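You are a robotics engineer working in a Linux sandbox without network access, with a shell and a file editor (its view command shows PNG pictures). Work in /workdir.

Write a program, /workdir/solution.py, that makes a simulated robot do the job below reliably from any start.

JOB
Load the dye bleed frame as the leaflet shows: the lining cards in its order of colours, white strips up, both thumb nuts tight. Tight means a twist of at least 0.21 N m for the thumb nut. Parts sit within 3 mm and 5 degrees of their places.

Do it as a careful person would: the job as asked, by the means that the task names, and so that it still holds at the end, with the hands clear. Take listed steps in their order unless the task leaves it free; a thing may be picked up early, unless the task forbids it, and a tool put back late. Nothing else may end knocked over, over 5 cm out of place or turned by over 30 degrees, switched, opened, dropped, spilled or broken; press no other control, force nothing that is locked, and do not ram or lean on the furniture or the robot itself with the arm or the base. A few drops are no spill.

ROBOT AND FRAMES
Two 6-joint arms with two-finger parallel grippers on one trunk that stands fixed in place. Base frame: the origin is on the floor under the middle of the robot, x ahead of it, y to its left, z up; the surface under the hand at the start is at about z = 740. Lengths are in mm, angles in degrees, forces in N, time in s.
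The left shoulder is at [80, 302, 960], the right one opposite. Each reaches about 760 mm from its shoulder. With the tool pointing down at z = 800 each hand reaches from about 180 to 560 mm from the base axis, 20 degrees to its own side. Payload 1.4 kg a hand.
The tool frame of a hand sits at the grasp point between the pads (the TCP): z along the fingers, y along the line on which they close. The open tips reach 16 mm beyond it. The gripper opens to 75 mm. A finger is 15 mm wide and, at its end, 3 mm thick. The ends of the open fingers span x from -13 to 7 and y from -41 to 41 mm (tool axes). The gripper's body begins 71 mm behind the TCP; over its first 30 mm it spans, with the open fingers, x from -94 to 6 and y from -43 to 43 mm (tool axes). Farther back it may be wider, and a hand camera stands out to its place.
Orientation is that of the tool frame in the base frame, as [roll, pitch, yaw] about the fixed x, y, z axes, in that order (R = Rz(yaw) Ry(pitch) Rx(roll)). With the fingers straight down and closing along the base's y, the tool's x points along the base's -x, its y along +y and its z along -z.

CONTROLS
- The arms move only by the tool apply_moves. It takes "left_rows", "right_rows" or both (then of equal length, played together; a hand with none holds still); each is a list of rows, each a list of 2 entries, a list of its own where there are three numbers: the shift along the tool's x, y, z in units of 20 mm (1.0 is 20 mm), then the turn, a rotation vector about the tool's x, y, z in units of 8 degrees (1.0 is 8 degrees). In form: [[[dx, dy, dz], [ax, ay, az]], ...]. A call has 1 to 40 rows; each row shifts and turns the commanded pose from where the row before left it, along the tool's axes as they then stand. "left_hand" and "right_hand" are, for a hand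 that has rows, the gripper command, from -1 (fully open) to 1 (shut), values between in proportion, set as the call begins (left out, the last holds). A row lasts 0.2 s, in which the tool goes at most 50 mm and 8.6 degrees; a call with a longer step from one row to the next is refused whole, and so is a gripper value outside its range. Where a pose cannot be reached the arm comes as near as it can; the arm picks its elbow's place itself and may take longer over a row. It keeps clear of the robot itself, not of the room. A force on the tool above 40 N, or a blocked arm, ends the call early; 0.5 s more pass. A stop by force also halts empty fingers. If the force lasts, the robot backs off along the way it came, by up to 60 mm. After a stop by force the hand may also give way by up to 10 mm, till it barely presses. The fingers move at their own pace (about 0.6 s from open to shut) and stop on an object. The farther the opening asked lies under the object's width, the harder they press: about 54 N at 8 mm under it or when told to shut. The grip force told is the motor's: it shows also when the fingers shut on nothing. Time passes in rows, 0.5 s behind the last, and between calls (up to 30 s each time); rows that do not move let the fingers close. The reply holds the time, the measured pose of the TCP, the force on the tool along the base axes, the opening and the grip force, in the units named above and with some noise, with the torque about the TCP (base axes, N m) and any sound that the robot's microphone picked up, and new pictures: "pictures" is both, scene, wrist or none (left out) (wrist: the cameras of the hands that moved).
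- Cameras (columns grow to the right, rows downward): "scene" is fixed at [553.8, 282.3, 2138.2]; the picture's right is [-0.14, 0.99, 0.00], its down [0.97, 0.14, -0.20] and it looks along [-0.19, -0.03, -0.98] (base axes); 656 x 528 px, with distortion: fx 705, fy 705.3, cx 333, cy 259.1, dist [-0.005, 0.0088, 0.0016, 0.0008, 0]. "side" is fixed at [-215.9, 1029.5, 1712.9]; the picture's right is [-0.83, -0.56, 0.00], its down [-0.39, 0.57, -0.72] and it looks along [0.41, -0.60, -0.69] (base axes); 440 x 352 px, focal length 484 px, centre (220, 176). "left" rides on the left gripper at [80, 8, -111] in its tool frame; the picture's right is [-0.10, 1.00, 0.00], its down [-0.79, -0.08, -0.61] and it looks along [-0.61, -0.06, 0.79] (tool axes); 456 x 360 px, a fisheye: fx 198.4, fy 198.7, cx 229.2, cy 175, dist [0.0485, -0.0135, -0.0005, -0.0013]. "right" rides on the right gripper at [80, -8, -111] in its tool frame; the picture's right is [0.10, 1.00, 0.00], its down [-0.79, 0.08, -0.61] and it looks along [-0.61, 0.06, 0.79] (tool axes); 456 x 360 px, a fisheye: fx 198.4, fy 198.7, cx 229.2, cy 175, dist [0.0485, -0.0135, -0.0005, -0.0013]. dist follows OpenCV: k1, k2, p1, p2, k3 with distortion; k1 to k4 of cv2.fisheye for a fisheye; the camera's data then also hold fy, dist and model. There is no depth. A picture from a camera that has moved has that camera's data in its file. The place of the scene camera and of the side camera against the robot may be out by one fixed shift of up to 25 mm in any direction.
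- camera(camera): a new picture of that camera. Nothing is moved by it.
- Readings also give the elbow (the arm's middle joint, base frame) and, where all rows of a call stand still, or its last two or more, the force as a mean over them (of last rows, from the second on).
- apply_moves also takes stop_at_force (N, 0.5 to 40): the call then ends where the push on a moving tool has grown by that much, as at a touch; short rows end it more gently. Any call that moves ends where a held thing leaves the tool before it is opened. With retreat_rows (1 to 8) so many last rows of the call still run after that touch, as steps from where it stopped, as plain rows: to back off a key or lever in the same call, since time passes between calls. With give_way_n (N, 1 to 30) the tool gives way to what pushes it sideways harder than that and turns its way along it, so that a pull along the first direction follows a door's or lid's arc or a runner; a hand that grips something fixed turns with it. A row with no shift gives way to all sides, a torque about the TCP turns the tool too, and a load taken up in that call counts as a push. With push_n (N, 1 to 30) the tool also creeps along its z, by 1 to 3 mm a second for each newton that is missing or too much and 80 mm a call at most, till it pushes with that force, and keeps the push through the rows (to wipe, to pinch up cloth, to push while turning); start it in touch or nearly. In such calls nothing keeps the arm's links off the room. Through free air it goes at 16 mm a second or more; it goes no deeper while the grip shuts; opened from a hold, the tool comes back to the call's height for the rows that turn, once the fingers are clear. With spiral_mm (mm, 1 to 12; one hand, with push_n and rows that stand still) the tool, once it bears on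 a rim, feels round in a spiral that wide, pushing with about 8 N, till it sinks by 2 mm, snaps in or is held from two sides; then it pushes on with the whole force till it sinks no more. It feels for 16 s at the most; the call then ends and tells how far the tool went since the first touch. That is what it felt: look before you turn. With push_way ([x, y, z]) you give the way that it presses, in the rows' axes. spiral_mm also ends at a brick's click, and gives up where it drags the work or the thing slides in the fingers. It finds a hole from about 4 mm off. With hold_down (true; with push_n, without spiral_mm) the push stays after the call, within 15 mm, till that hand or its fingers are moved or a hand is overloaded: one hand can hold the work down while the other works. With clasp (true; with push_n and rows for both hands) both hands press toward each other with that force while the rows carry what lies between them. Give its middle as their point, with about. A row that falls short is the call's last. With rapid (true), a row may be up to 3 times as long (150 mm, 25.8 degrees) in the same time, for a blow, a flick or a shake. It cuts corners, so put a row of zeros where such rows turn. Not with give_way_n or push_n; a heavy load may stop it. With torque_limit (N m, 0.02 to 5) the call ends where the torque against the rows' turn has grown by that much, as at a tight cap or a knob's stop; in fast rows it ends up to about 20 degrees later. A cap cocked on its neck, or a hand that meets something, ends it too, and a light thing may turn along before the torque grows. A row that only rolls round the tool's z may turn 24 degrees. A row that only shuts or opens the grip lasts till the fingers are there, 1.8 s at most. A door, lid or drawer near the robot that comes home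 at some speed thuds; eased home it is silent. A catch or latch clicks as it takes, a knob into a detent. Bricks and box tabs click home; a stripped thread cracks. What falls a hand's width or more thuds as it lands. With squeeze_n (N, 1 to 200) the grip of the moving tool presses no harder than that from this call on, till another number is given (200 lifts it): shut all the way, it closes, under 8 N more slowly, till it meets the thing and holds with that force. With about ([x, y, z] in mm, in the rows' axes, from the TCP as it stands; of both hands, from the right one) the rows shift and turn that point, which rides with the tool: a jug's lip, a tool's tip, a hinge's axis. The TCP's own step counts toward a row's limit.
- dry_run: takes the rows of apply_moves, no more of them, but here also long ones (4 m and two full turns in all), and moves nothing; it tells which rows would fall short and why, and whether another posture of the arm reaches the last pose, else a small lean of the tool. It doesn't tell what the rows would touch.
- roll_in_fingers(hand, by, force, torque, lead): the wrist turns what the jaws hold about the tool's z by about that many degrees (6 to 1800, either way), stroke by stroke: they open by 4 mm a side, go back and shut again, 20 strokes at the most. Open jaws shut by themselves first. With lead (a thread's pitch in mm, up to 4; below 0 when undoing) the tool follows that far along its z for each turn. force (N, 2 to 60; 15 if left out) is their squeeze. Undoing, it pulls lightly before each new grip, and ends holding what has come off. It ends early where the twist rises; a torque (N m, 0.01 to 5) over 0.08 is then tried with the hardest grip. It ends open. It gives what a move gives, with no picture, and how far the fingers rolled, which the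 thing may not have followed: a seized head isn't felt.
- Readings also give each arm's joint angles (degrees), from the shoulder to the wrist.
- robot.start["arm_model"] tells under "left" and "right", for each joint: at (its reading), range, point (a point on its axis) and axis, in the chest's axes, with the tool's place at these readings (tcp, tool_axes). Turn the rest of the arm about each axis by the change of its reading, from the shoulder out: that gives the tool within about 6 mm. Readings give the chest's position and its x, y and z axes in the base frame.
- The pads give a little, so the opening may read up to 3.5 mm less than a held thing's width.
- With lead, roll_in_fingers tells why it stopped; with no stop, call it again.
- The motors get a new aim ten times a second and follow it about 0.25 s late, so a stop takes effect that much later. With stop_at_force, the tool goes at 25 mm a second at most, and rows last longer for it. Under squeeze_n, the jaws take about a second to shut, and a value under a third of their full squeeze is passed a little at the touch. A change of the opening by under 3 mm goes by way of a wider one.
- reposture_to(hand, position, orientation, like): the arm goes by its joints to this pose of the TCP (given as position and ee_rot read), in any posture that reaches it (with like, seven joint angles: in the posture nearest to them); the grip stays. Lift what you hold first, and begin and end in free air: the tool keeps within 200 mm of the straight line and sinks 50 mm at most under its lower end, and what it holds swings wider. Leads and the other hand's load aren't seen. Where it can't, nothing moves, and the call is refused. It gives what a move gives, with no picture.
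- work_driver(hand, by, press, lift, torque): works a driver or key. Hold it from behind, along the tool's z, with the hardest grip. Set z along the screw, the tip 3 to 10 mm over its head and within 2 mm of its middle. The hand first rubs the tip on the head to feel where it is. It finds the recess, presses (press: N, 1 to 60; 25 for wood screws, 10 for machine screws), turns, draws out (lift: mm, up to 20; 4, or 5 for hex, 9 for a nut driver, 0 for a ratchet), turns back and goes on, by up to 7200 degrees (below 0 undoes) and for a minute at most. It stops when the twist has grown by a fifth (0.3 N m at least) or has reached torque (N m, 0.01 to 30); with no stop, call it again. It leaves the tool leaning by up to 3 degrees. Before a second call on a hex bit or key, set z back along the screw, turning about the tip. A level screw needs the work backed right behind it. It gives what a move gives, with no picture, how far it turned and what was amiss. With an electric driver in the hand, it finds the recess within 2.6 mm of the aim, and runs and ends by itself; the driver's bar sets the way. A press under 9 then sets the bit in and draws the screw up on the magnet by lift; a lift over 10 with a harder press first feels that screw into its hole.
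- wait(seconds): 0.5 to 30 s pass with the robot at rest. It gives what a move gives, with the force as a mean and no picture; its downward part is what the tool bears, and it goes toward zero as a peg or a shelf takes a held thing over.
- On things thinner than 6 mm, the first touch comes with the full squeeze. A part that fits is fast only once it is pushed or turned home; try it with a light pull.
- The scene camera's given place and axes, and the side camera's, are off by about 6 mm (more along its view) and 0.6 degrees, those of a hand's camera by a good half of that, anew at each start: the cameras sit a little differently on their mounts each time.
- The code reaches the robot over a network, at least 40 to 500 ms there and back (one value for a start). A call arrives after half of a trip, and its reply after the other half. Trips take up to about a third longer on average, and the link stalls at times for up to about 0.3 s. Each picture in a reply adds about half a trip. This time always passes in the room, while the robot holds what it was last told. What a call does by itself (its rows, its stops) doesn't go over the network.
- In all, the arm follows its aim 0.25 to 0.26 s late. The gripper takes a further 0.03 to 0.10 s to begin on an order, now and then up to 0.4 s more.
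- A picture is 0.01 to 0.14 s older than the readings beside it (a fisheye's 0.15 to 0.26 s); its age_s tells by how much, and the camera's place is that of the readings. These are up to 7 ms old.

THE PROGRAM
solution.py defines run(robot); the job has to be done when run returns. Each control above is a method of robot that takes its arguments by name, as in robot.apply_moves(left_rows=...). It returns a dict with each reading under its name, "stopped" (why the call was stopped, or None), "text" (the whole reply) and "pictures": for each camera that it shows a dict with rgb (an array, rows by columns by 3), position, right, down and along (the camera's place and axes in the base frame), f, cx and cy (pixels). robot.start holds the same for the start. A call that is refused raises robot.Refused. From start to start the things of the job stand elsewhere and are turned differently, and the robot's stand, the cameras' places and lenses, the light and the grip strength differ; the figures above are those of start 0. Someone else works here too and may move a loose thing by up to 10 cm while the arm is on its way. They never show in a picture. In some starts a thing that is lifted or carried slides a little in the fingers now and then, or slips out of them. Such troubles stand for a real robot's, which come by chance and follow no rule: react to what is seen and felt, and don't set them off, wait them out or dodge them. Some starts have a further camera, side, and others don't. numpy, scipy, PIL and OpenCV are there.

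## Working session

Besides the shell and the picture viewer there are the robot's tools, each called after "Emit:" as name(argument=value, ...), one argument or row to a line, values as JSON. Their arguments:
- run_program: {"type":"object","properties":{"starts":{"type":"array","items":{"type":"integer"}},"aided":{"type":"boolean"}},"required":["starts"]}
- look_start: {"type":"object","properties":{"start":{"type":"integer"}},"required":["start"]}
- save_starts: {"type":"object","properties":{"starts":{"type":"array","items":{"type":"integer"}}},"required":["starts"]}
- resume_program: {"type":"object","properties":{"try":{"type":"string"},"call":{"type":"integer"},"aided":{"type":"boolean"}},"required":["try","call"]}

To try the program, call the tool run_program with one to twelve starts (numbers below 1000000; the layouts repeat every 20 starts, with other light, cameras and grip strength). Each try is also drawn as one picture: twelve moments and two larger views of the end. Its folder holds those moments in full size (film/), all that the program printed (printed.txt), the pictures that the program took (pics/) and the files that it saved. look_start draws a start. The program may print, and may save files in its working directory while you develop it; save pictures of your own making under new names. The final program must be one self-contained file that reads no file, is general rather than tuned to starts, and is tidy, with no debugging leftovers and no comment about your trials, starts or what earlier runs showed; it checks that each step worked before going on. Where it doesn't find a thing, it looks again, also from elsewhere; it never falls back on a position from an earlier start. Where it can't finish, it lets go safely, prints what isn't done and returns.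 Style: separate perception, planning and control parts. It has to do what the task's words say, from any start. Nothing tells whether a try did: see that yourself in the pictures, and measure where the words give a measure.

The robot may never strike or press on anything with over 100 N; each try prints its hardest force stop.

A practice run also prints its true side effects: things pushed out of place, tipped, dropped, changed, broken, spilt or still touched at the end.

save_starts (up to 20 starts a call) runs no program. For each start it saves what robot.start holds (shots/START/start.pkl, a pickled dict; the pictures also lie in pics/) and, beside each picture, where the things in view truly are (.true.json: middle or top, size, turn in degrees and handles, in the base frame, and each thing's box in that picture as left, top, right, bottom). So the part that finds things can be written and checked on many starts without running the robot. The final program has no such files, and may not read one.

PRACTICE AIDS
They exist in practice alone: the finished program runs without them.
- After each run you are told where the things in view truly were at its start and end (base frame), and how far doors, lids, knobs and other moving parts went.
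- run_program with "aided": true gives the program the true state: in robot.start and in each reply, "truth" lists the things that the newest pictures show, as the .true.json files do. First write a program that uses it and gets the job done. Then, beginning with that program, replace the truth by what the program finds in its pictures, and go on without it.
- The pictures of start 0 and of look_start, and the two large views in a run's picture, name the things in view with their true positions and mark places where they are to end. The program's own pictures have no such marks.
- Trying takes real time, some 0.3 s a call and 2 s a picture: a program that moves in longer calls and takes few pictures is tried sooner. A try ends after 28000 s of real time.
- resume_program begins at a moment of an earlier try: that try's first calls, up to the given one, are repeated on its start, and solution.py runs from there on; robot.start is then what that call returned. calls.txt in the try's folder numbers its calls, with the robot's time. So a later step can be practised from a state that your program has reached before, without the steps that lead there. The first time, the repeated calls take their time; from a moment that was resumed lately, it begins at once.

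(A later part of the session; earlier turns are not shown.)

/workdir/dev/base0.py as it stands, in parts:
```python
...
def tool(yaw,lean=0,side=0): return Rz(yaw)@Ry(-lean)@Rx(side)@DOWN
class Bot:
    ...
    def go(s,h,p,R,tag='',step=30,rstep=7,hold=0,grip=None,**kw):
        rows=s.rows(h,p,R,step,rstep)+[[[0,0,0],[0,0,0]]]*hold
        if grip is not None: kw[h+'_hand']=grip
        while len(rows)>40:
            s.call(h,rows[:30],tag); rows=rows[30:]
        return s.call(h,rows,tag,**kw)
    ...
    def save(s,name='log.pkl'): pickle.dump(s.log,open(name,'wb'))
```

Emit:
run_program(
  starts=[0],
  aided=true,
)

```text
start 0: the program ran to its end; ended at 52 s after 24 calls; force stops 0; side effects: none; picture: runs/003_start0/film.png
truly, at the start (base frame, mm): frame base middle [488.0, 318.0, 783.0], turned -13.0 degrees; red lining card middle [415.0, -114.0, 753.0], turned -87.0 degrees; acrylic plate middle [337.0, 470.0, 755.0], turned -69.0 degrees; green lining card middle [309.0, -9.0, 753.0], turned -87.0 degrees; acrylic plate middle [298.0, 573.0, 755.0], turned -69.0 degrees; yellow lining card middle [409.0, -4.0, 753.0], turned -87.0 degrees; acrylic plate middle [431.0, 506.0, 755.0], turned -69.0 degrees; acrylic plate middle [524.0, 541.0, 755.0], turned -69.0 degrees; purple lining card middle [315.0, -119.0, 753.0], turned -87.0 degrees; guide pin middle [322.0, 250.0, 774.0], turned -94.0 degrees; guide pin middle [320.0, 206.0, 774.0], turned -94.0 degrees; guide pin middle [317.0, 162.0, 774.0], turned -94.0 degrees; acrylic plate middle [392.0, 609.0, 755.0], turned -69.0 degrees; guide pin middle [314.0, 118.0, 774.0], turned -94.0 degrees; brass washer middle [273.0, 217.0, 753.0], turned -94.0 degrees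; brass washer middle [270.0, 157.0, 753.0], turned -94.0 degrees
truly, at the end (base frame, mm): frame base middle [488.0, 318.0, 783.0], turned -13.0 degrees; red lining card middle [415.0, -114.0, 753.0], turned -87.0 degrees; acrylic plate middle [337.0, 470.0, 755.0], turned -69.0 degrees; green lining card middle [309.0, -9.0, 753.0], turned -87.0 degrees; acrylic plate middle [298.0, 573.0, 755.0], turned -69.0 degrees; yellow lining card middle [409.0, -4.0, 753.0], turned -87.0 degrees; acrylic plate middle [431.0, 506.0, 755.0], turned -69.0 degrees; acrylic plate middle [524.0, 541.0, 755.0], turned -69.0 degrees; purple lining card middle [315.0, -119.0, 753.0], turned -87.0 degrees; guide pin middle [322.0, 250.0, 774.0], turned -94.0 degrees; guide pin middle [320.0, 206.0, 774.0], turned -94.0 degrees; guide pin middle [317.0, 162.0, 774.0], turned -94.0 degrees; acrylic plate middle [392.0, 609.0, 755.0], turned -69.0 degrees; guide pin middle [314.0, 118.0, 774.0], turned -94.0 degrees; brass washer middle [273.0, 217.0, 753.0], turned -94.0 degrees; brass washer middle [270.0, 157.0, 753.0], turned -94.0 degrees
 75.0 0.0 q [-0.7, 36.6, 0.0, 83.3, 55.8, 108.8, 75.4] 
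above nut 2.0s t 19.1 left p [421.1 201.7 856.9] err [ 1.1  1.7 -3.1] [0.49 0.3  1.09] F [2.5, 0.1, 0.2] M [0.02, -0.02, 0.0] w 75.0 0.0 q [14.8, 27.7, 0.0, 97.5, 45.5, 93.1, 15.6] 
above pins 1.5s t 21.0 left p [322.9 200.1 848.7] err [ 2.9  0.1 -1.3] [ 0.3 -0.2  0. ] F [1.4, -0.6, -0.2] M [0.02, -0.04, -0.03] w 75.0 0.1 q [18.2, 18.0, 0.0, 114.7, 47.2, 90.4, 18.2] 
above pins shut 1.8s t 23.2 left p [321.1 200.1 848.8] err [ 1.1  0.1 -1.2] [ 0.3  0.1 -0.1] F [1.2, -0.3, -0.8] M [0.06, -0.01, 0.0] w 0.0 37.9 q [18.2, 17.9, 0.0, 114.8, 47.4, 90.2, 18.2] 
above pins half 1.4s t 25.4 left p [320.7 200.  848.8] err [ 0.7  0.  -1.2] [ 0.3  0.2 -0.1] F [0.9, 0.8, -0.5] M [-0.01, 0.01, 0.02] w 37.9 0.1 q [18.3, 17.9, 0.0, 114.8, 47.5, 90.3, 18.3] 
to plate 2.0s t 28.4 left p [431.2 506.7 851.3] err [0.2 0.7 1.3] [ 0.5 -0.1  0. ] F [-0.1, -0.5, 0.3] M [0.0, 0.02, -0.02] w 75.0 0.0 q [-26.3, 47.5, 0.0, 66.9, 65.3, 90.4, -26.3] 
above plate 2.2s t 32.0 left p [430.3 504.3 815.7] err [-0.7 -1.7 -4.3] [-0.5   0.58 -0.55] F [1.9, 2.2, 0.1] M [-0.01, -0.01, -0.05] w 75.0 0.1 q [-28.9, 39.1, 0.0, 89.0, 45.2, 102.9, 59.7] 
above plate 1.5s t 33.9 left p [433.6 505.8 795.2] err [ 2.6 -0.2  5.2] [ 0.24 -0.63 -0.28] F [-0.5, 0.4, 1.0] M [-0.06, 0.01, -0.03] w 75.0 0.0 q [-28.8, 41.9, 0.0, 89.0, 46.2, 104.7, 81.6] 
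up 2.0s t 37.8 left p [428.1 507.5 902.5] err [-2.9  1.5  2.5] [ 0.9  -0.19  0.8 ] F [-0.9, 0.2, -0.4] M [0.03, -0.03, 0.04] w 75.0 0.1 q [-26.5, 45.1, 0.0, 59.5, 74.8, 90.7, -25.7] 
mid 2.8s t 40.8 left p [398.3 151.2 861.1] err [-1.7  1.2  1.1] [-0.1 -0.2 -0. ] F [-1.9, 0.9, 0.9] M [0.03, -0.01, 0.0] w 75.0 0.0 q [21.3, 34.3, 0.0, 87.1, 58.3, 90.0, 21.3] 
cards 3.4s t 44.4 right p [409.  -62.9 831.7] err [ 0.  -2.9  1.7] [-0.2  -0.19 -0.55] F [-2.2, -2.1, 0.7] M [-0.03, 0.01, -0.03] w 75.0 0.0 q [34.3, 36.5, 0.0, 89.6, 45.2, 78.0, -54.3] 
top 2.4s t 46.2 right p [514.6 -51.1 804.5] err [2.6 1.9 4.5] [-0.27 -0.69 -0.38] F [-3.7, -2.3, -0.2] M [-0.01, -0.03, 0.0] w 75.0 0.0 q [28.8, 63.7, 0.0, 46.3, 62.8, 77.1, -63.1] 
look at the left hand 3.3s t 48.5 right p [401.4 -78.5 896.4] err [ 1.4  1.5 -3.6] [-0.8   0.5   0.39] F [1.2, 0.4, -0.4] M [-0.06, 0.01, 0.0] w 75.0 0.0 q [21.8, 20.0, 0.0, 105.2, 35.7, 49.3, -61.2] 
mid 4.5s t 52.2 left p [403.5 148.5 897.1] err [ 3.5 -1.5 -2.9] [ 0.   0.1 -0.2] F [1.8, -1.6, 0.0] M [-0.01, 0.0, 0.01] w 75.0 0.1 q [17.4, 21.7, 0.0, 97.7, 60.8, 90.0, 107.2] 
snap right  0.7s
```

```bash
cd /workdir; ls runs/003_start0 runs/003_start0/pics | head -80; cut -c1-330 runs/003_start0/printed.txt | head -70
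```

```text
runs/003_start0:
calls.txt
film
film.png
log.pkl
pics
printed.txt
solution.py

runs/003_start0/pics:
000_left.json
000_left.png
000_right.json
000_right.png
000_scene.json
000_scene.png
000_side.json
000_side.png
004_left.json
004_left.png
008_left.json
008_left.png
009_left.json
009_left.png
010_left.json
010_left.png
012_left.json
012_left.png
013_left.json
013_left.png
015_left.json
015_left.png
016_left.json
016_left.png
017_left.json
017_left.png
020_left.json
020_left.png
022_left.json
022_left.png
026_right.json
026_right.png
028_right.json
028_right.png
029_right.json
029_right.png
029_scene.json
029_scene.png
030_left.json
030_left.png
030_scene.json
030_scene.png
031_right.json
031_right.png
/workdir/runs/003_start0 ['.link', 'solution.py', 'printed.txt', 'pics']
['stopped', 'text', 't', 'left_position', 'left_ee_rot', 'left_contact_force', 'left_moment', 'left_grip_width', 'left_grip_force', 'left_joint angles', 'left_elbow', 'right_position', 'right_ee_rot', 'right_contact_force', 'right_moment', 'right_grip_width', 'right_grip_force', 'right_joint angles', 'right_elbow', 'chest positi
[{'name': 'frame base', 'centre': [488.0, 318.0, 783.0], 'size': [130.0, 96.0, 86.0], 'yaw': -13.0, 'tilt': 0, 'foot_top_z': [740.0, 826.0]}, {'name': 'red lining card', 'centre': [415.0, -114.0, 753.0], 'size': [75.0, 57.0, 3.0], 'yaw': -87.0, 'tilt': 0, 'foot_top_z': [752.0, 755.0]}, {'name': 'acrylic plate', 'centre': [337.0,
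zero 0.5s t 1.0 left p [304.5 337.1 981.8] err [-0.1  0.1  0. ] [0. 0. 0.] F [-0.3, -0.5, 0.8] M [0.01, 0.0, -0.03] w 75.0 0.0 q [-7.0, 3.9, 0.0, 100.2, 75.8, 90.4, -7.6] 
t: 1.0
left_position: [304.5, 337.1, 981.8]
left_ee_rot: [179.6, 0.1, 179.4]
left_contact_force: [-0.3, -0.5, 0.8]
left_mean force: [-0.01, -0.25, -0.18]
left_moment: [0.01, 0.0, -0.03]
left_grip_width: 75.0
left_grip_force: 0.0
left_joint angles: [-7.0, 3.9, 0.0, 100.2, 75.8, 90.4, -7.6]
left_elbow: [98.2, 304.9, 1223.0]
right_position: [273.5, 19.5, 982.7]
right_ee_rot: [179.9, 0.5, -179.8]
right_contact_force: [-0.1, 0.3, 0.1]
right_mean force: [0.05, -0.05, -0.02]
right_moment: [-0.01, 0.01, -0.04]
right_grip_width: 75.0
right_grip_force: 0.1
right_joint angles: [51.3, 32.0, 0.0, 62.8, 84.8, 90.3, 51.1]
right_elbow: [160.0, -174.9, 1184.0]
left joints allow a turn about the tool's z of: [110.0, -130.0]
chest position: [-0.1, 0.1, 959.9]
chest axes: [[1.0, 0.0, 0.0], [0.0, 1.0, 0.0], [0.0, 0.0, 1.0]]
zero 0.4s t 2.0 left p [304.5 337.1 981.8] err [-0.1  0.1  0. ] [0. 0. 0.] F [-1.0, -0.6, -0.4] M [-0.02, 0.0, -0.02] w 75.0 0.0 q [-7.0, 3.9, 0.0, 100.2, 75.8, 90.4, -7.6] 
park 1.3s t 4.8 right p [ 329.6 -301.4  951.7] err [-0.4 -1.4  1.7] [-0.7 -0.4  0.1] F [-2.1, 0.6, 0.1] M [-0.07, -0.01, -0.05] w 75.0 0.0 q [0.1, 9.0, 0.0, 101.2, 69.4, 90.7, 0.1] 
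above base 1.6s t 6.8 left p [482.5 320.9 900.8] err [-5.5  2.9  0.8] [0.28 0.35 0.75] F [-3.6, -0.7, 0.1] M [0.03, 0.04, 0.04] w 75.0 0.0 q [-2.8, 31.2, 0.0, 82.0, 52.7, 86.4, -14.6] 
zero 0.9s t 7.8 left p [482.5 320.9 900.8] err [-5.5  2.9  0.8] [0.28 0.35 0.75] F [-3.0, -0.3, -0.9] M [0.01, 0.03, 0.03] w 75.0 0.0 q [-2.7, 31.2, 0.0, 82.0, 52.7, 86.4, -14.6] 
zero 0.6s t 8.8 left p [482.6 320.9 900.9] err [-5.4  2.9  0.9] [0.28 0.35 0.75] F [-2.6, 0.6, -0.7] M [0.04, -0.01, 0.03] w 75.0 0.1 q [-2.7, 31.2, 0.0, 82.0, 52.7, 86.4, -14.6] 
snap left  0.6s ['stopped', 'text', 'taken', 'truth', 'pictures']
taken
[{'name': 'frame base', 'centre': [488.0, 318.0, 783.0], 'size': [130.0, 96.0, 86.0], 'yaw': -13.0, 'tilt': 0, 'foot_top_z': [740.0, 826.0]}, {'name': 'red lining card', 'centre': [415.0, -114.0, 753.0], 'size': [75.0, 57.0, 3.0], 'yaw': -87.0, 'tilt': 0, 'foot_top_z': [752.0, 755.0]}, {'name': 'acrylic plate', 'centre': [337.0,
above base 1.1s t 10.4 left p [489.9 320.2 866. ] err [1.9 2.2 6. ] [ 0.32 -0.79  0.53] F [-0.2, 0.7, 1.1] M [-0.02, 0.02, 0.04] w 75.0 0.0 q [-2.6, 33.6, 0.0, 86.4, 44.8, 86.4, -14.6] 
above base 2.2s t 14.0 left p [487.6 318.1 862.9] err [-0.4  0.1  2.9] [ 0.42 -0.41 -0.6 ] F [-2.0, -0.1, -0.1] M [-0.02, 0.0, -0.02] w 75.0 0.0 q [-7.8, 41.2, 0.0, 75.2, 63.1, 90.4, 68.6] 
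above base 1.4s t 15.7 left p [487.2 318.  856.3] err [-0.8  0.  -3.7] [-0.67  0.64 -0.13] F [2.8, 1.0, 0.1] M [-0.02, 0.01, -0.02] w 75.0 0.0 q [-0.7, 36.6, 0.0, 83.3, 55.8, 108.8, 75.4] 
above nut 2.0s t 19.1 left p [421.1 201.7 856.9] err [ 1.1  1.7 -3.1] [0.49 0.3  1.09] F [2.5, 0.1, 0.2] M [0.02, -0.02, 0.0] w 75.0 0.0 q [14.8, 27.7, 0.0, 97.5, 45.5, 93.1, 15.6] 
above pins 1.5s t 21.0 left p [322.9 200.1 848.7] err [ 2.9  0.1 -1.3] [ 0.3 -0.2  0. ] F [1.4, -0.6, -0.2] M [0.02, -0.04, -0.03] w 75.0 0.1 q [18.2, 18.0, 0.0, 114.7, 47.2, 90.4, 18.2] 
above pins shut 1.8s t 23.2 left p [321.1 200.1 848.8] err [ 1.1  0.1 -1.2] [ 0.3  0.1 -0.1] F [1.2, -0.3, -0.8] M [0.06, -0.01, 0.0] w 0.0 37.9 q [18.2, 17.9, 0.0, 114.8, 47.4, 90.2, 18.2] 
above pins half 1.4s t 25.4 left p [320.7 200.  848.8] err [ 0.7  0.  -1.2] [ 0.3  0.2 -0.1] F [0.9, 0.8, -0.5] M [-0.01, 0.01, 0.02] w 37.9 0.1 q [18.3, 17.9, 0.0, 114.8, 47.5, 90.3, 18.3] 
to plate 2.0s t 28.4 left p [431.2 506.7 851.3] err [0.2 0.7 1.3] [ 0.5 -0.1  0. ] F [-0.1, -0.5, 0.3] M [0.0, 0.02, -0.02] w 75.0 0.0 q [-26.3, 47.5, 0.0, 66.9, 65.3, 90.4, -26.3] 
above plate 2.2s t 32.0 left p [430.3 504.3 815.7] err [-0.7 -1.7 -4.3] [-0.5   0.58 -0.55] F [1.9, 2.2, 0.1] M [-0.01, -0.01, -0.05] w 75.0 0.1 q [-28.9, 39.1, 0.0, 89.0, 45.2, 102.9, 59.7] 
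above plate 1.5s t 33.9 left p [433.6 505.8 795.2] err [ 2.6 -0.2  5.2] [ 0.24 -0.63 -0.28] F [-0.5, 0.4, 1.0] M [-0.06, 0.01, -0.03] w 75.0 0.0 q [-28.8, 41.9, 0.0, 89.0, 46.2, 104.7, 81.6] 
up 2.0s t 37.8 left p [428.1 507.5 902.5] err [-2.9  1.5  2.5] [ 0.9  -0.19  0.8 ] F [-0.9, 0.2, -0.4] M [0.03, -0.03, 0.04] w 75.0 0.1 q [-26.5, 45.1, 0.0, 59.5, 74.8, 90.7, -25.7] 
mid 2.8s t 40.8 left p [398.3 151.2 861.1] err [-1.7  1.2  1.1] [-0.1 -0.2 -0. ] F [-1.9, 0.9, 0.9] M [0.03, -0.01, 0.0] w 75.0 0.0 q [21.3, 34.3, 0.0, 87.1, 58.3, 90.0, 21.3] 
cards 3.4s t 44.4 right p [409.  -62.9 831.7] err [ 0.  -2.9  1.7] [-0.2  -0.19 -0.55] F [-2.2, -2.1, 0.7] M [-0.03, 0.01, -0.03] w 75.0 0.0 q [34.3, 36.5, 0.0, 89.6, 45.2, 78.0, -54.3] 
top 2.4s t 46.2 right p [514.6 -51.1 804.5] err [2.6 1.9 4.5] [-0.27 -0.69 -0.38] F [-3.7, -2.3, -0.2] M [-0.01, -0.03, 0.0] w 75.0 0.0 q [28.8, 63.7, 0.0, 46.3, 62.8, 77.1, -63.1] 
look at the left hand 3.3s t 48.5 right p [401.4 -78.5 896.4] err [ 1.4  1.5 -3.6] [-0.8   0.5   0.39] F [1.2, 0.4, -0.4] M [-0.06, 0.01, 0.0] w 75.0 0.0 q [21.8, 20.0, 0.0, 105.2, 35.7, 49.3, -61.2] 
mid 4.5s t 52.2 left p [403.5 148.5 897.1] err [ 3.5 -1.5 -2.9] [ 0.   0.1 -0.2] F [1.8, -1.6, 0.0] M [-0.01, 0.0, 0.01] w 75.0 0.1 q [17.4, 21.7, 0.0, 97.7, 60.8, 90.0, 107.2] 
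snap right  0.7s 
```

View /workdir/runs/003_start0/film.png

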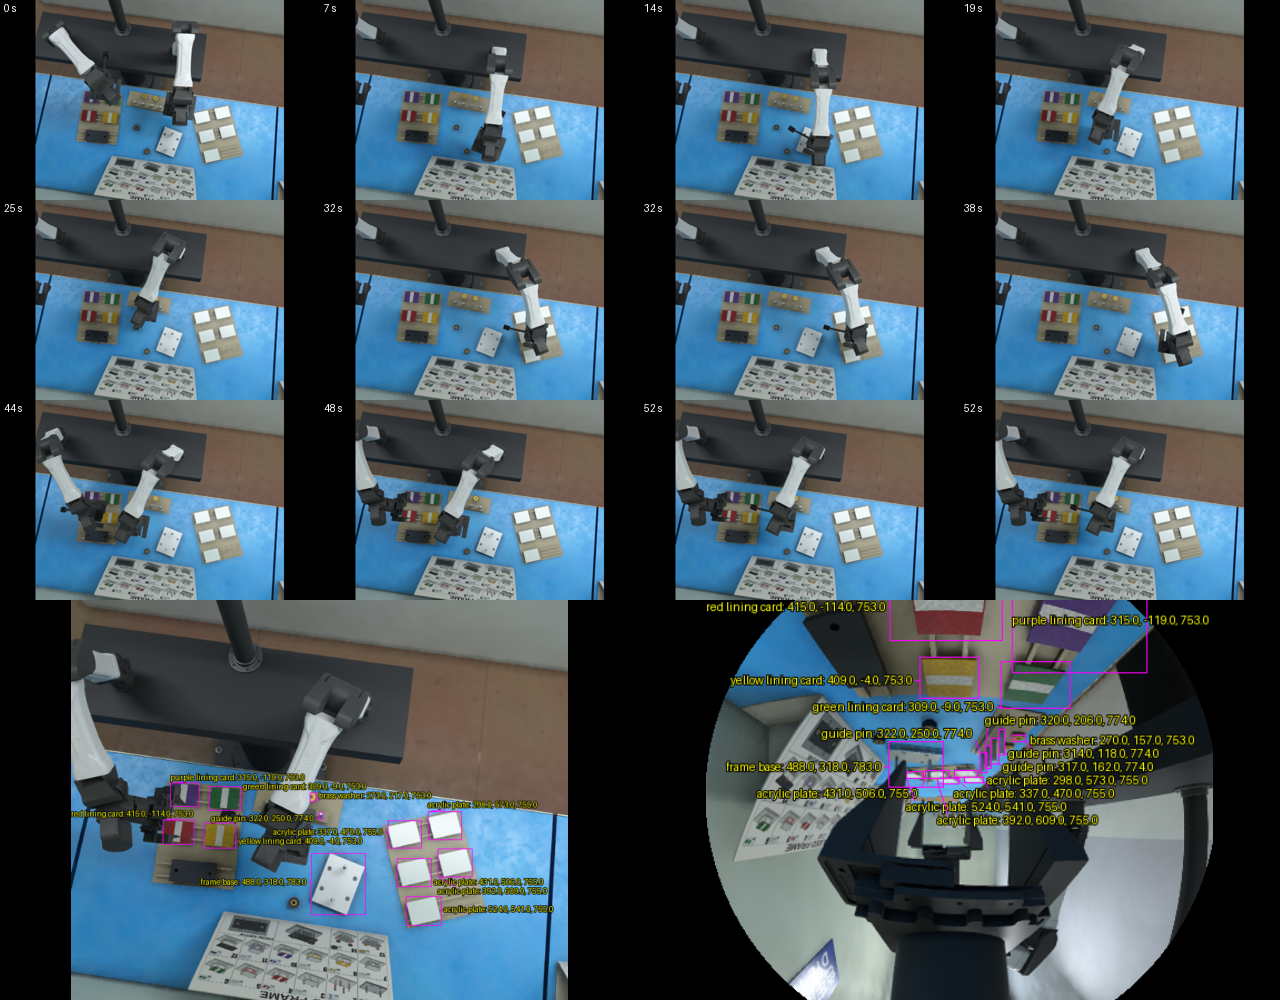

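```bash
cd /workdir && cat > dev/mont.py <<'E'
import sys,cv2,numpy as np
def mont(files,out,scale=2,cols=2,crop=None):
    ims=[]
    for f in files:
        im=cv2.imread(f) if isinstance(f,str) else f
        if crop: im=im[crop[1]:crop[3],crop[0]:crop[2]]
        im=cv2.resize(im,None,fx=scale,fy=scale,interpolation=cv2.INTER_CUBIC)
        if isinstance(f,str): cv2.putText(im,f.split('/')[-1][:-4],(5,20),0,.6,(0,255,255),1)
        ims.append(im)
    H=max(i.shape[0] for i in ims);W=max(i.shape[1] for i in ims)
    ims=[cv2.copyMakeBorder(i,0,H-i.shape[0],0,W-i.shape[1],0) for i in ims]
    while len(ims)%cols: ims.append(ims[0]*0)
    cv2.imwrite(out,np.vstack([np.hstack(ims[i:i+cols]) for i in range(0,len(ims),cols)]))
if __name__=='__main__':
    d=sys.argv[1]; scale=float(sys.argv[2]); cols=int(sys.argv[3]); crop=eval(sys.argv[4])
    mont([f'{d}/{n}.png' for n in sys.argv[5:]],'/workdir/tmp/a.png',scale,cols,crop)
E
python3 dev/mont.py runs/003_start0/pics 2.5 2 "(70,0,390,250)" 009_left 010_left 012_left 013_left; cp tmp/a.png tmp/b.png;  python3 dev/mont.py runs/003_start0/pics 2.5 2 "(70,0,390,250)" 016_left 022_left 026_right 028_right
```

```text
(no output)
```

View /workdir/tmp/b.png

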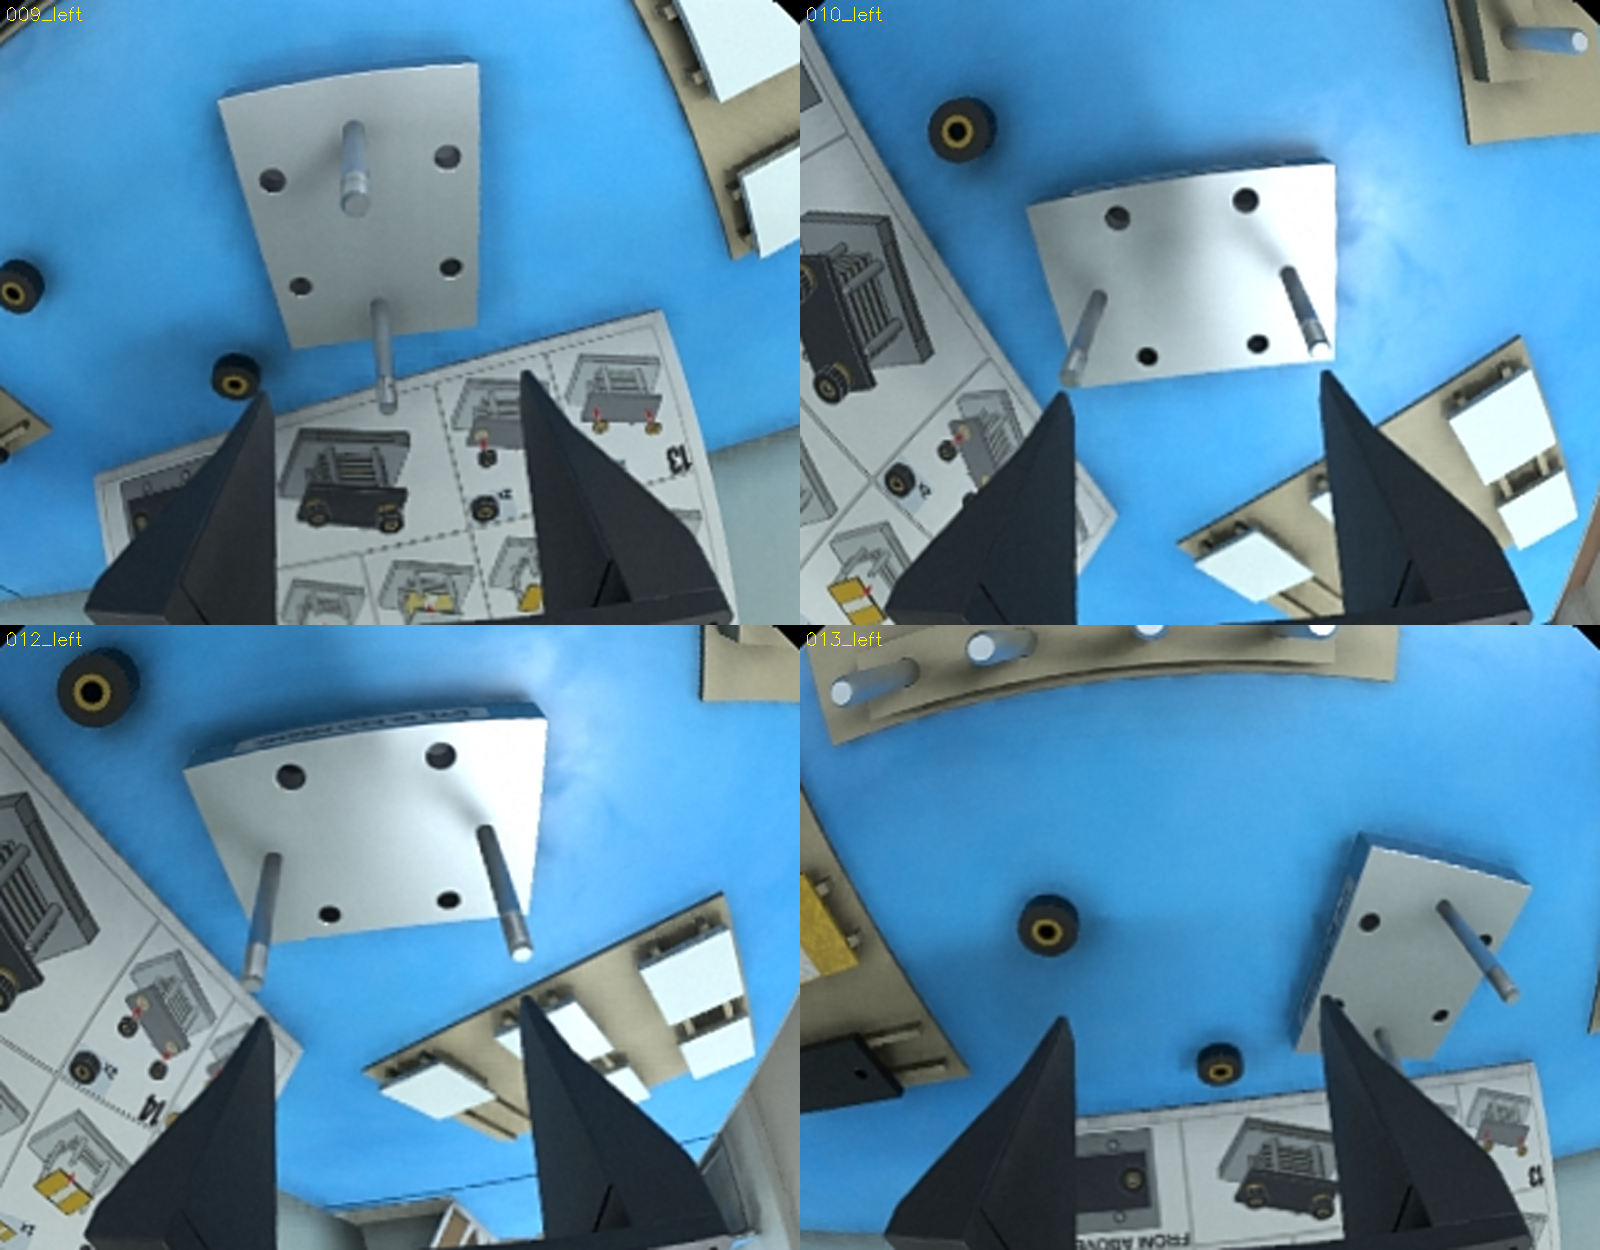

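View /workdir/tmp/a.png

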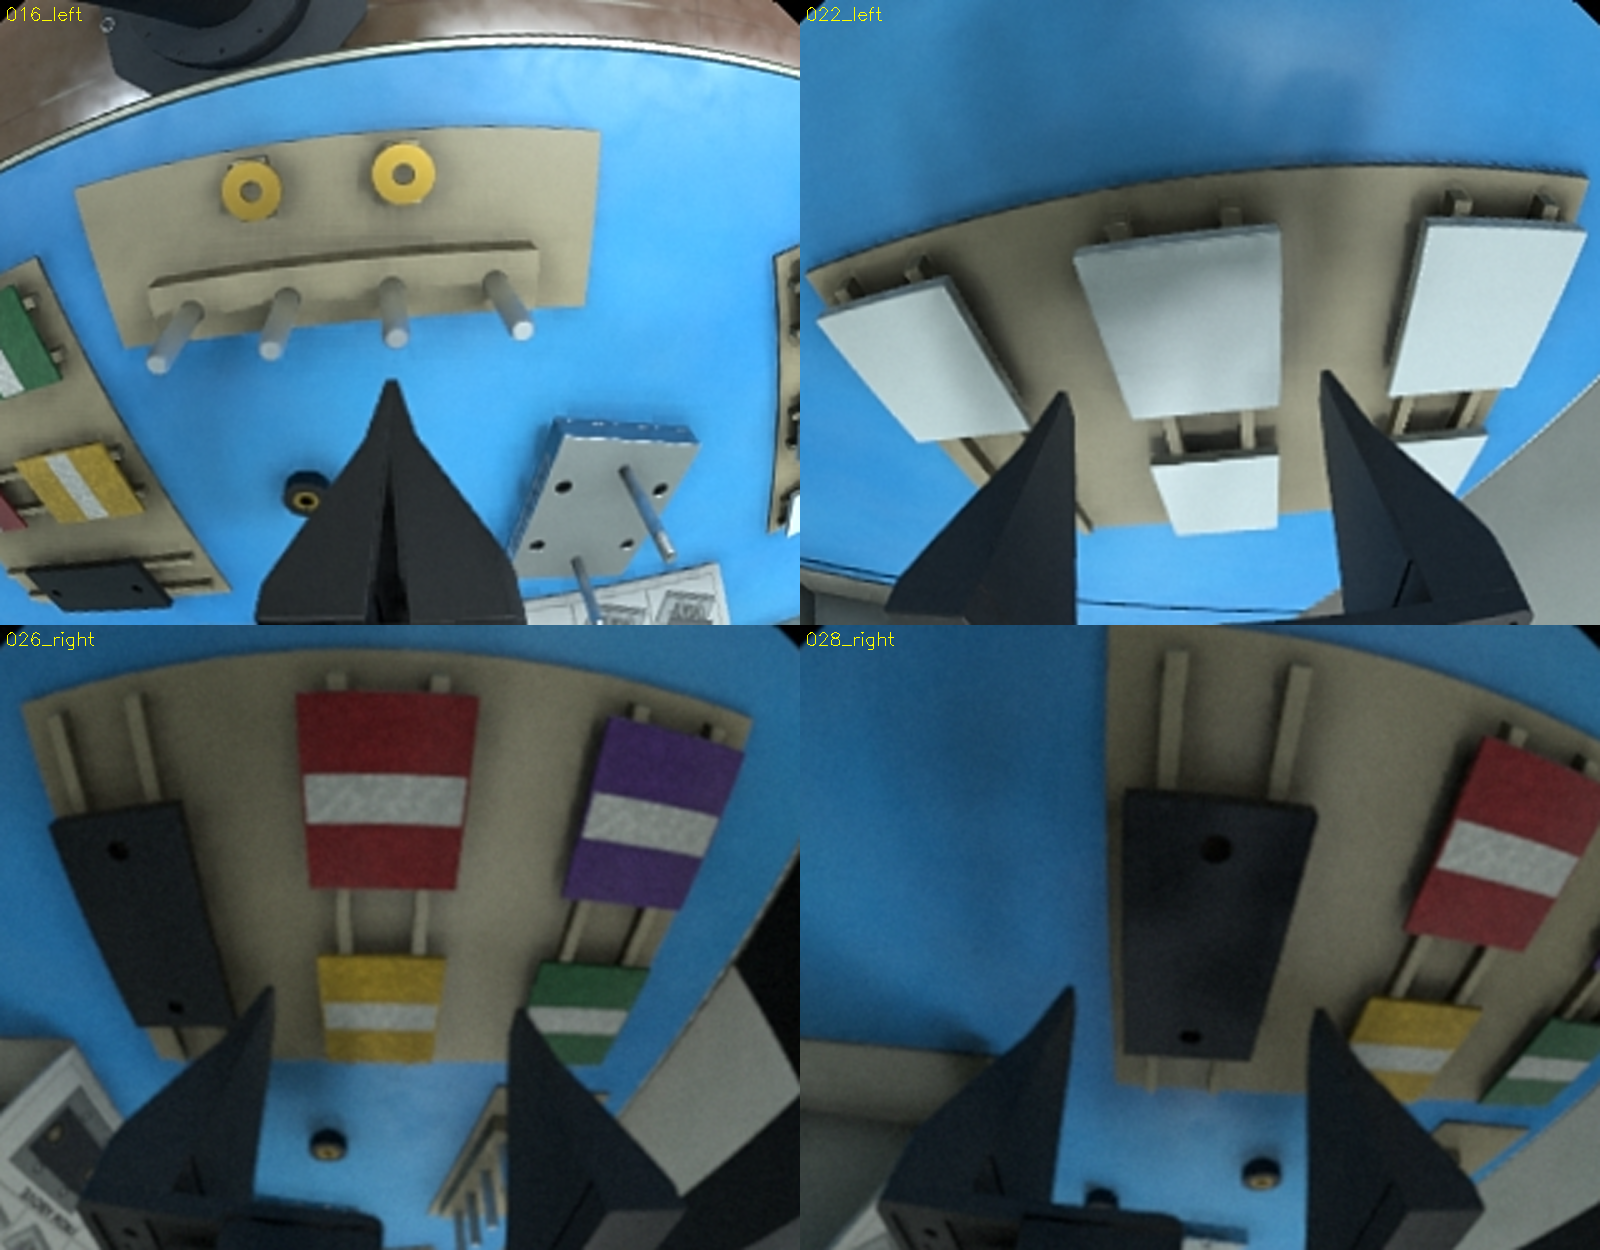

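Emit:
save_starts(
  starts=[20,21,22,23,24,25,26,27,28,29,30,31,32,33,34,35,36,37,38,39],
)

```text
shots/20: start.pkl, pics/000_scene.true.json, pics/000_right.true.json, pics/000_left.true.json, pics/000_side.true.json
shots/21: start.pkl, pics/000_scene.true.json, pics/000_right.true.json, pics/000_left.true.json, pics/000_side.true.json
shots/22: start.pkl, pics/000_scene.true.json, pics/000_right.true.json, pics/000_left.true.json, pics/000_side.true.json
shots/23: start.pkl, pics/000_scene.true.json, pics/000_right.true.json, pics/000_left.true.json, pics/000_side.true.json
shots/24: start.pkl, pics/000_scene.true.json, pics/000_right.true.json, pics/000_left.true.json, pics/000_side.true.json
shots/25: start.pkl, pics/000_scene.true.json, pics/000_right.true.json, pics/000_left.true.json, pics/000_side.true.json
shots/26: start.pkl, pics/000_scene.true.json, pics/000_right.true.json, pics/000_left.true.json, pics/000_side.true.json
shots/27: start.pkl, pics/000_scene.true.json, pics/000_right.true.json, pics/000_left.true.json, pics/000_side.true.json
shots/28: start.pkl, pics/000_scene.true.json, pics/000_right.true.json, pics/000_left.true.json, pics/000_side.true.json
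shots/29: start.pkl, pics/000_scene.true.json, pics/000_right.true.json, pics/000_left.true.json, pics/000_side.true.json
shots/30: start.pkl, pics/000_scene.true.json, pics/000_right.true.json, pics/000_left.true.json, pics/000_side.true.json
shots/31: start.pkl, pics/000_scene.true.json, pics/000_right.true.json, pics/000_left.true.json, pics/000_side.true.json
shots/32: start.pkl, pics/000_scene.true.json, pics/000_right.true.json, pics/000_left.true.json, pics/000_side.true.json
shots/33: start.pkl, pics/000_scene.true.json, pics/000_right.true.json, pics/000_left.true.json, pics/000_side.true.json
shots/34: start.pkl, pics/000_scene.true.json, pics/000_right.true.json, pics/000_left.true.json, pics/000_side.true.json
shots/35: start.pkl, pics/000_scene.true.json, pics/000_right.true.json, pics/000_left.true.json, pics/000_side.true.json
shots/36: start.pkl, pics/000_scene.true.json, pics/000_right.true.json, pics/000_left.true.json, pics/000_side.true.json
shots/37: start.pkl, pics/000_scene.true.json, pics/000_right.true.json, pics/000_left.true.json, pics/000_side.true.json
shots/38: start.pkl, pics/000_scene.true.json, pics/000_right.true.json, pics/000_left.true.json, pics/000_side.true.json
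shots/39: start.pkl, pics/000_scene.true.json, pics/000_right.true.json, pics/000_left.true.json, pics/000_side.true.json
```

```bash
cd /workdir && python3 -c "
import pickle,cv2,numpy as np
ims=[]
for i in range(20,40):
    s=pickle.load(open(f'shots/{i}/start.pkl','rb'))
    im=s['pictures']['scene']['rgb'][:,:,::-1].copy()
    print(i,list(s['pictures']),im.shape,s['pictures']['left']['f'],s['pictures']['left']['cx'],s['pictures']['left']['dist'],s['left_position'])
    cv2.putText(im,str(i),(10,30),0,1,(0,255,255),2)
    ims.append(cv2.resize(im,(400,322),interpolation=cv2.INTER_AREA))
cv2.imwrite('tmp/a.png',np.vstack([np.hstack(ims[k:k+5]) for k in range(0,20,5)]))
"
```

```text
20 ['scene', 'right', 'left', 'side'] (528, 656, 3) 198.4 229.2 [ 0.0485 -0.0135 -0.0005 -0.0013] [250.1, 345.6, 1015.0]
21 ['scene', 'right', 'left', 'side'] (528, 656, 3) 198.4 229.2 [ 0.0485 -0.0135 -0.0005 -0.0013] [293.6, 408.4, 981.8]
22 ['scene', 'right', 'left', 'side'] (528, 656, 3) 198.4 229.2 [ 0.0485 -0.0135 -0.0005 -0.0013] [288.6, 389.6, 1002.5]
23 ['scene', 'right', 'left', 'side'] (528, 656, 3) 198.4 229.2 [ 0.0485 -0.0135 -0.0005 -0.0013] [268.1, 348.4, 1003.0]
24 ['scene', 'right', 'left', 'side'] (528, 656, 3) 198.4 229.2 [ 0.0485 -0.0135 -0.0005 -0.0013] [254.9, 301.8, 980.4]
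25 ['scene', 'right', 'left', 'side'] (528, 656, 3) 198.4 229.2 [ 0.0485 -0.0135 -0.0005 -0.0013] [296.3, 259.2, 1002.0]
26 ['scene', 'right', 'left', 'side'] (528, 656, 3) 198.4 229.2 [ 0.0485 -0.0135 -0.0005 -0.0013] [325.4, 384.0, 981.2]
27 ['scene', 'right', 'left', 'side'] (528, 656, 3) 198.4 229.2 [ 0.0485 -0.0135 -0.0005 -0.0013] [266.9, 293.0, 980.7]
28 ['scene', 'right', 'left', 'side'] (528, 656, 3) 198.4 229.2 [ 0.0485 -0.0135 -0.0005 -0.0013] [291.1, 265.0, 981.2]
29 ['scene', 'right', 'left', 'side'] (528, 656, 3) 198.4 229.2 [ 0.0485 -0.0135 -0.0005 -0.0013] [261.1, 295.3, 1028.1]
30 ['scene', 'right', 'left', 'side'] (528, 656, 3) 198.4 229.2 [ 0.0485 -0.0135 -0.0005 -0.0013] [287.0, 368.4, 1033.4]
31 ['scene', 'right', 'left', 'side'] (528, 656, 3) 198.4 229.2 [ 0.0485 -0.0135 -0.0005 -0.0013] [290.5, 437.5, 981.8]
32 ['scene', 'right', 'left', 'side'] (528, 656, 3) 198.4 229.2 [ 0.0485 -0.0135 -0.0005 -0.0013] [298.2, 295.1, 981.4]
33 ['scene', 'right', 'left', 'side'] (528, 656, 3) 198.4 229.2 [ 0.0485 -0.0135 -0.0005 -0.0013] [282.8, 378.6, 981.4]
34 ['scene', 'right', 'left', 'side'] (528, 656, 3) 198.4 229.2 [ 0.0485 -0.0135 -0.0005 -0.0013] [251.6, 300.8, 980.2]
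35 ['scene', 'right', 'left', 'side'] (528, 656, 3) 198.4 229.2 [ 0.0485 -0.0135 -0.0005 -0.0013] [240.1, 354.4, 980.4]
36 ['scene', 'right', 'left', 'side'] (528, 656, 3) 198.4 229.2 [ 0.0485 -0.0135 -0.0005 -0.0013] [308.5, 332.4, 1002.4]
37 ['scene', 'right', 'left', 'side'] (528, 656, 3) 198.4 229.2 [ 0.0485 -0.0135 -0.0005 -0.0013] [331.9, 376.7, 981.8]
38 ['scene', 'right', 'left', 'side'] (528, 656, 3) 198.4 229.2 [ 0.0485 -0.0135 -0.0005 -0.0013] [272.3, -9.8, 984.2]
39 ['scene', 'right', 'left', 'side'] (528, 656, 3) 198.4 229.2 [ 0.0485 -0.0135 -0.0005 -0.0013] [304.7, 287.5, 981.5]
```

View /workdir/tmp/a.png

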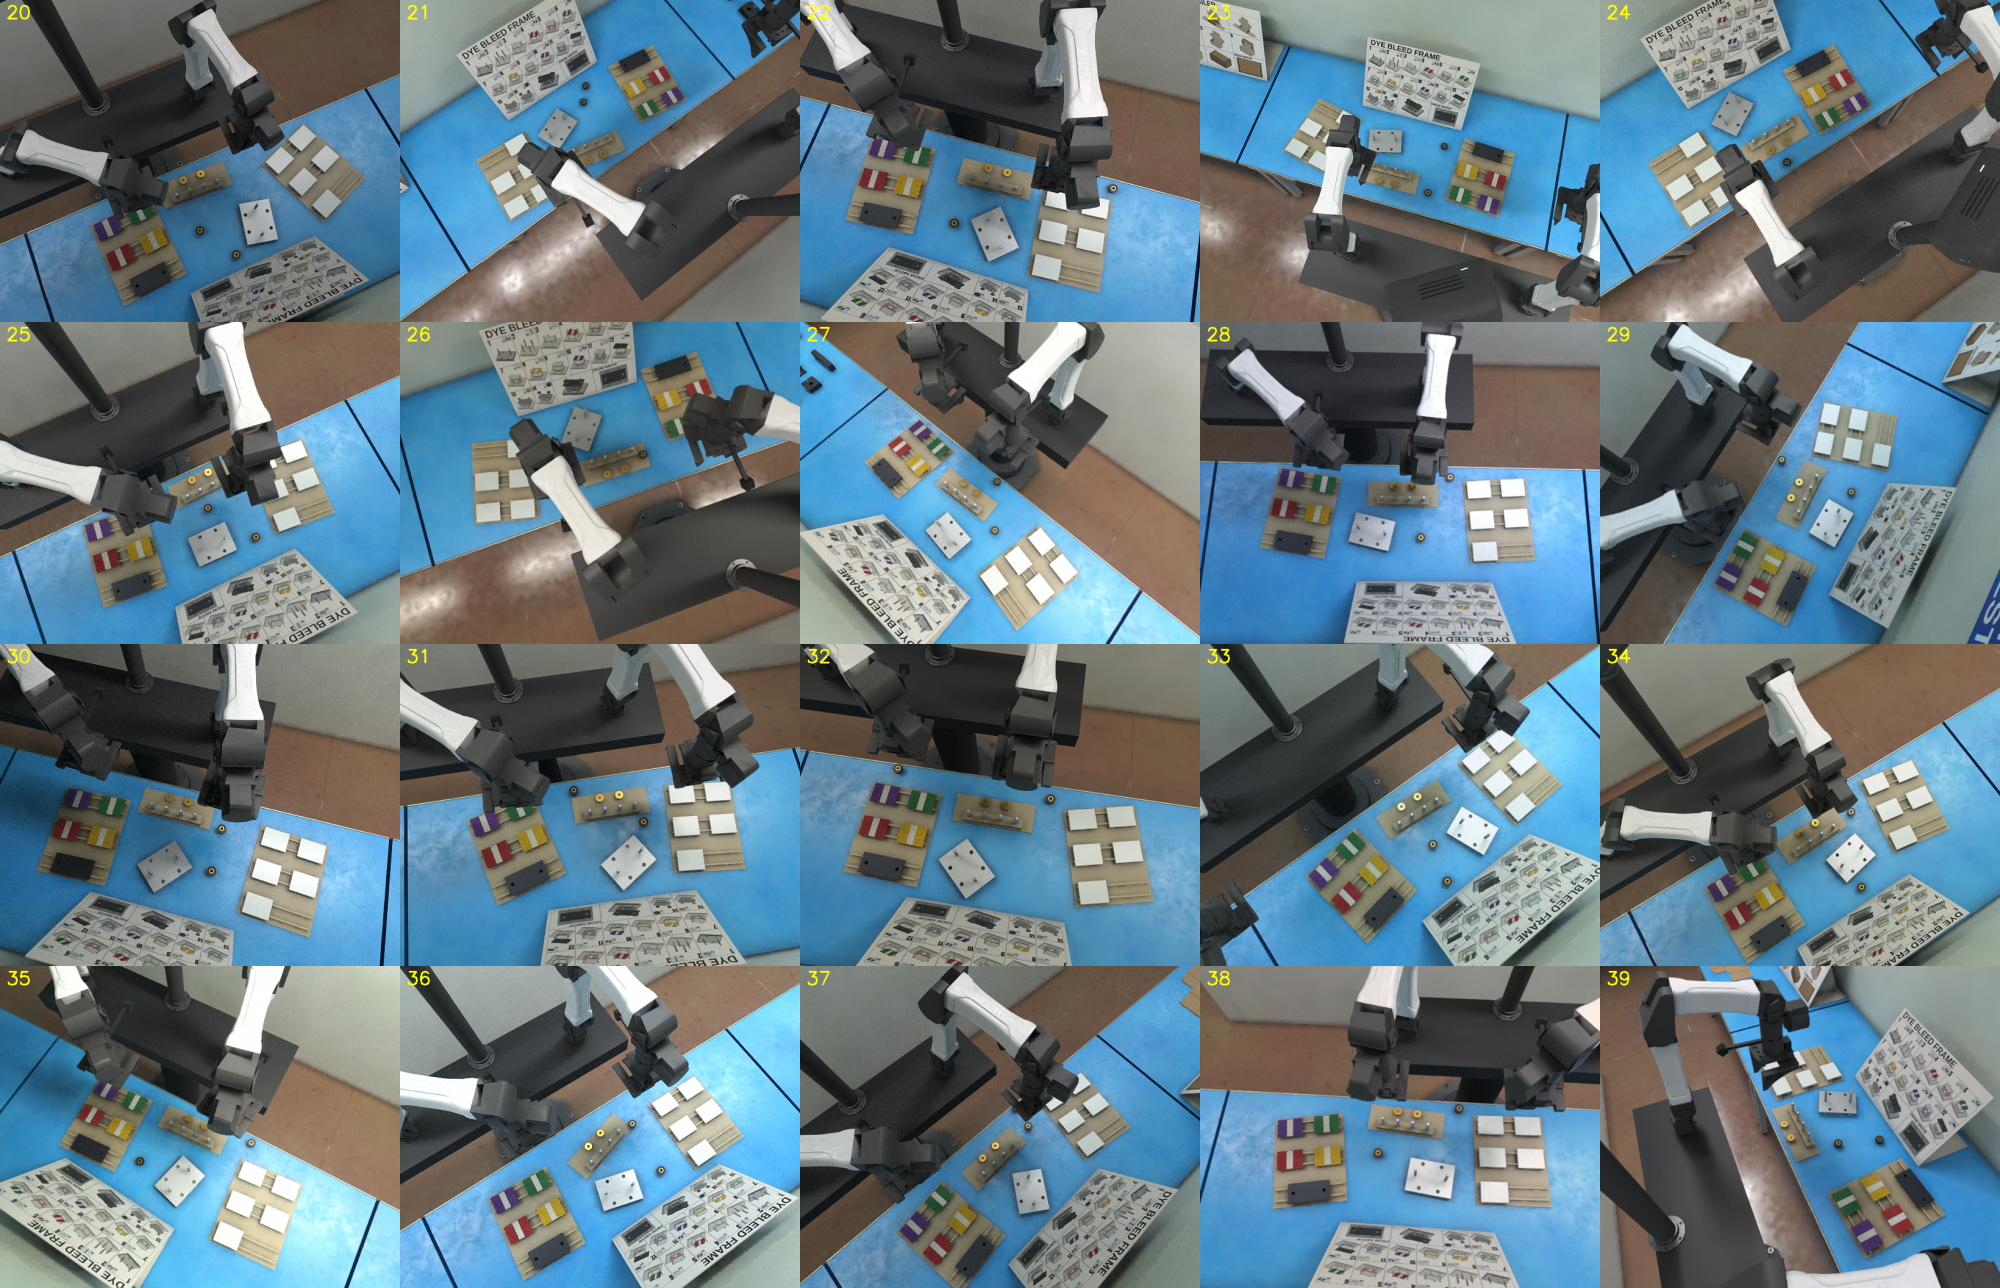

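```bash
cd /workdir && cat > dev/e2.py <<'E'
def run(robot):
    b=Bot(robot); h='left'
    T={}
    for t in robot.start['truth']: T.setdefault(t['name'],[]).append(t)
    B=np.array(T['frame base'][0]['centre'][:2]); 
    b.go('right',[330,-330,950],tool(0),'park')
    rng=np.random.default_rng(0)
    def view(h,xy,z,yaw,lean,side=0,tag=''):
        b.go(h,[xy[0],xy[1],z],tool(yaw,lean,side),tag,hold=1,pictures='wrist')
    for yaw,lean,z,d in [(0,10,900,(0,0)),(0,25,860,(20,0)),(30,15,860,(0,0)),(60,15,860,(0,20)),(90,15,860,(-10,30)),(90,0,860,(-10,30)),(100,25,850,(-10,30)),(45,0,870,(-20,0)),(0,0,860,(-30,0)),(-30,15,860,(0,0)),(-60,15,860,(0,-20)),(-90,15,860,(-10,-30)),(-90,0,860,(-10,-30)),(-100,25,850,(-10,-30)),(-45,30,900,(0,0)),(0,15,860,(0,0))]:
        view(h,B+d,z,yaw,lean,tag='base')
    P=np.mean([t['centre'] for t in T['guide pin']],0)[:2]
    for yaw,lean,z,d in [(0,10,850,(0,0)),(0,0,835,(20,-30)),(40,15,835,(0,30)),(-40,15,835,(0,0)),(0,15,835,(20,0))]:
        view(h,P+d,z,yaw,lean,tag='pins')
    A=np.mean([t['centre'] for t in T['acrylic plate']],0)[:2]
    view(h,A,860,0,10,tag='plates')
    for yaw,lean,z,d in [(0,15,820,(60,0)),(50,15,820,(0,0)),(90,15,820,(0,0)),(90,15,800,(60,30)),(90,25,800,(-60,30)),(0,0,820,(-30,0)),(-60,15,820,(0,-30))]:
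        view(h,A+d,z,yaw,lean,tag='plates')
    view(h,P,900,0,10,tag='pins')
    C=np.array(T['yellow lining card'][0]['centre'][:2])
    for yaw,lean,z,d in [(-45,20,850,(0,0)),(-90,20,810,(0,-30)),(-90,30,800,(0,-80)),(-90,20,810,(-90,-30))]:
        view(h,C+d,z,yaw,lean,tag='cards')
    # finger shape
    b.go(h,[400,150,900],tool(0,0),'mid')
    b.go(h,[420,90,800],tool(0,0),'mid',grip=1)
    for z,y,lean in [(850,-20,50),(820,-40,70),(880,-30,35)]:
        b.go('right',[420,y,z],tool(90,lean),'shape',hold=1,pictures='wrist')
    b.go(h,[420,90,830],tool(0,0),'mid',grip=-1)
    b.go('right',[440,-50,820],tool(90,75),'shape',hold=1,pictures='wrist')
    b.go(h,[400,130,830],tool(-90,0),'mid')
    b.go('right',[400,-90,820],tool(90,75),'shape',hold=1,pictures='wrist')
    b.go(h,[400,250,900],tool(0,0),'mid')
    for yaw,lean,z,d in [(90,15,820,(0,0)),(45,15,830,(0,0)),(0,15,820,(40,-50)),(90,15,800,(90,-30)),(90,15,800,(-90,-30)),(-30,15,830,(0,-80))]:
        view('right',C+d,z,yaw,lean,tag='cards')
    b.save()
E
cat dev/base0.py dev/e2.py > solution.py
```

```text
(no output)
```

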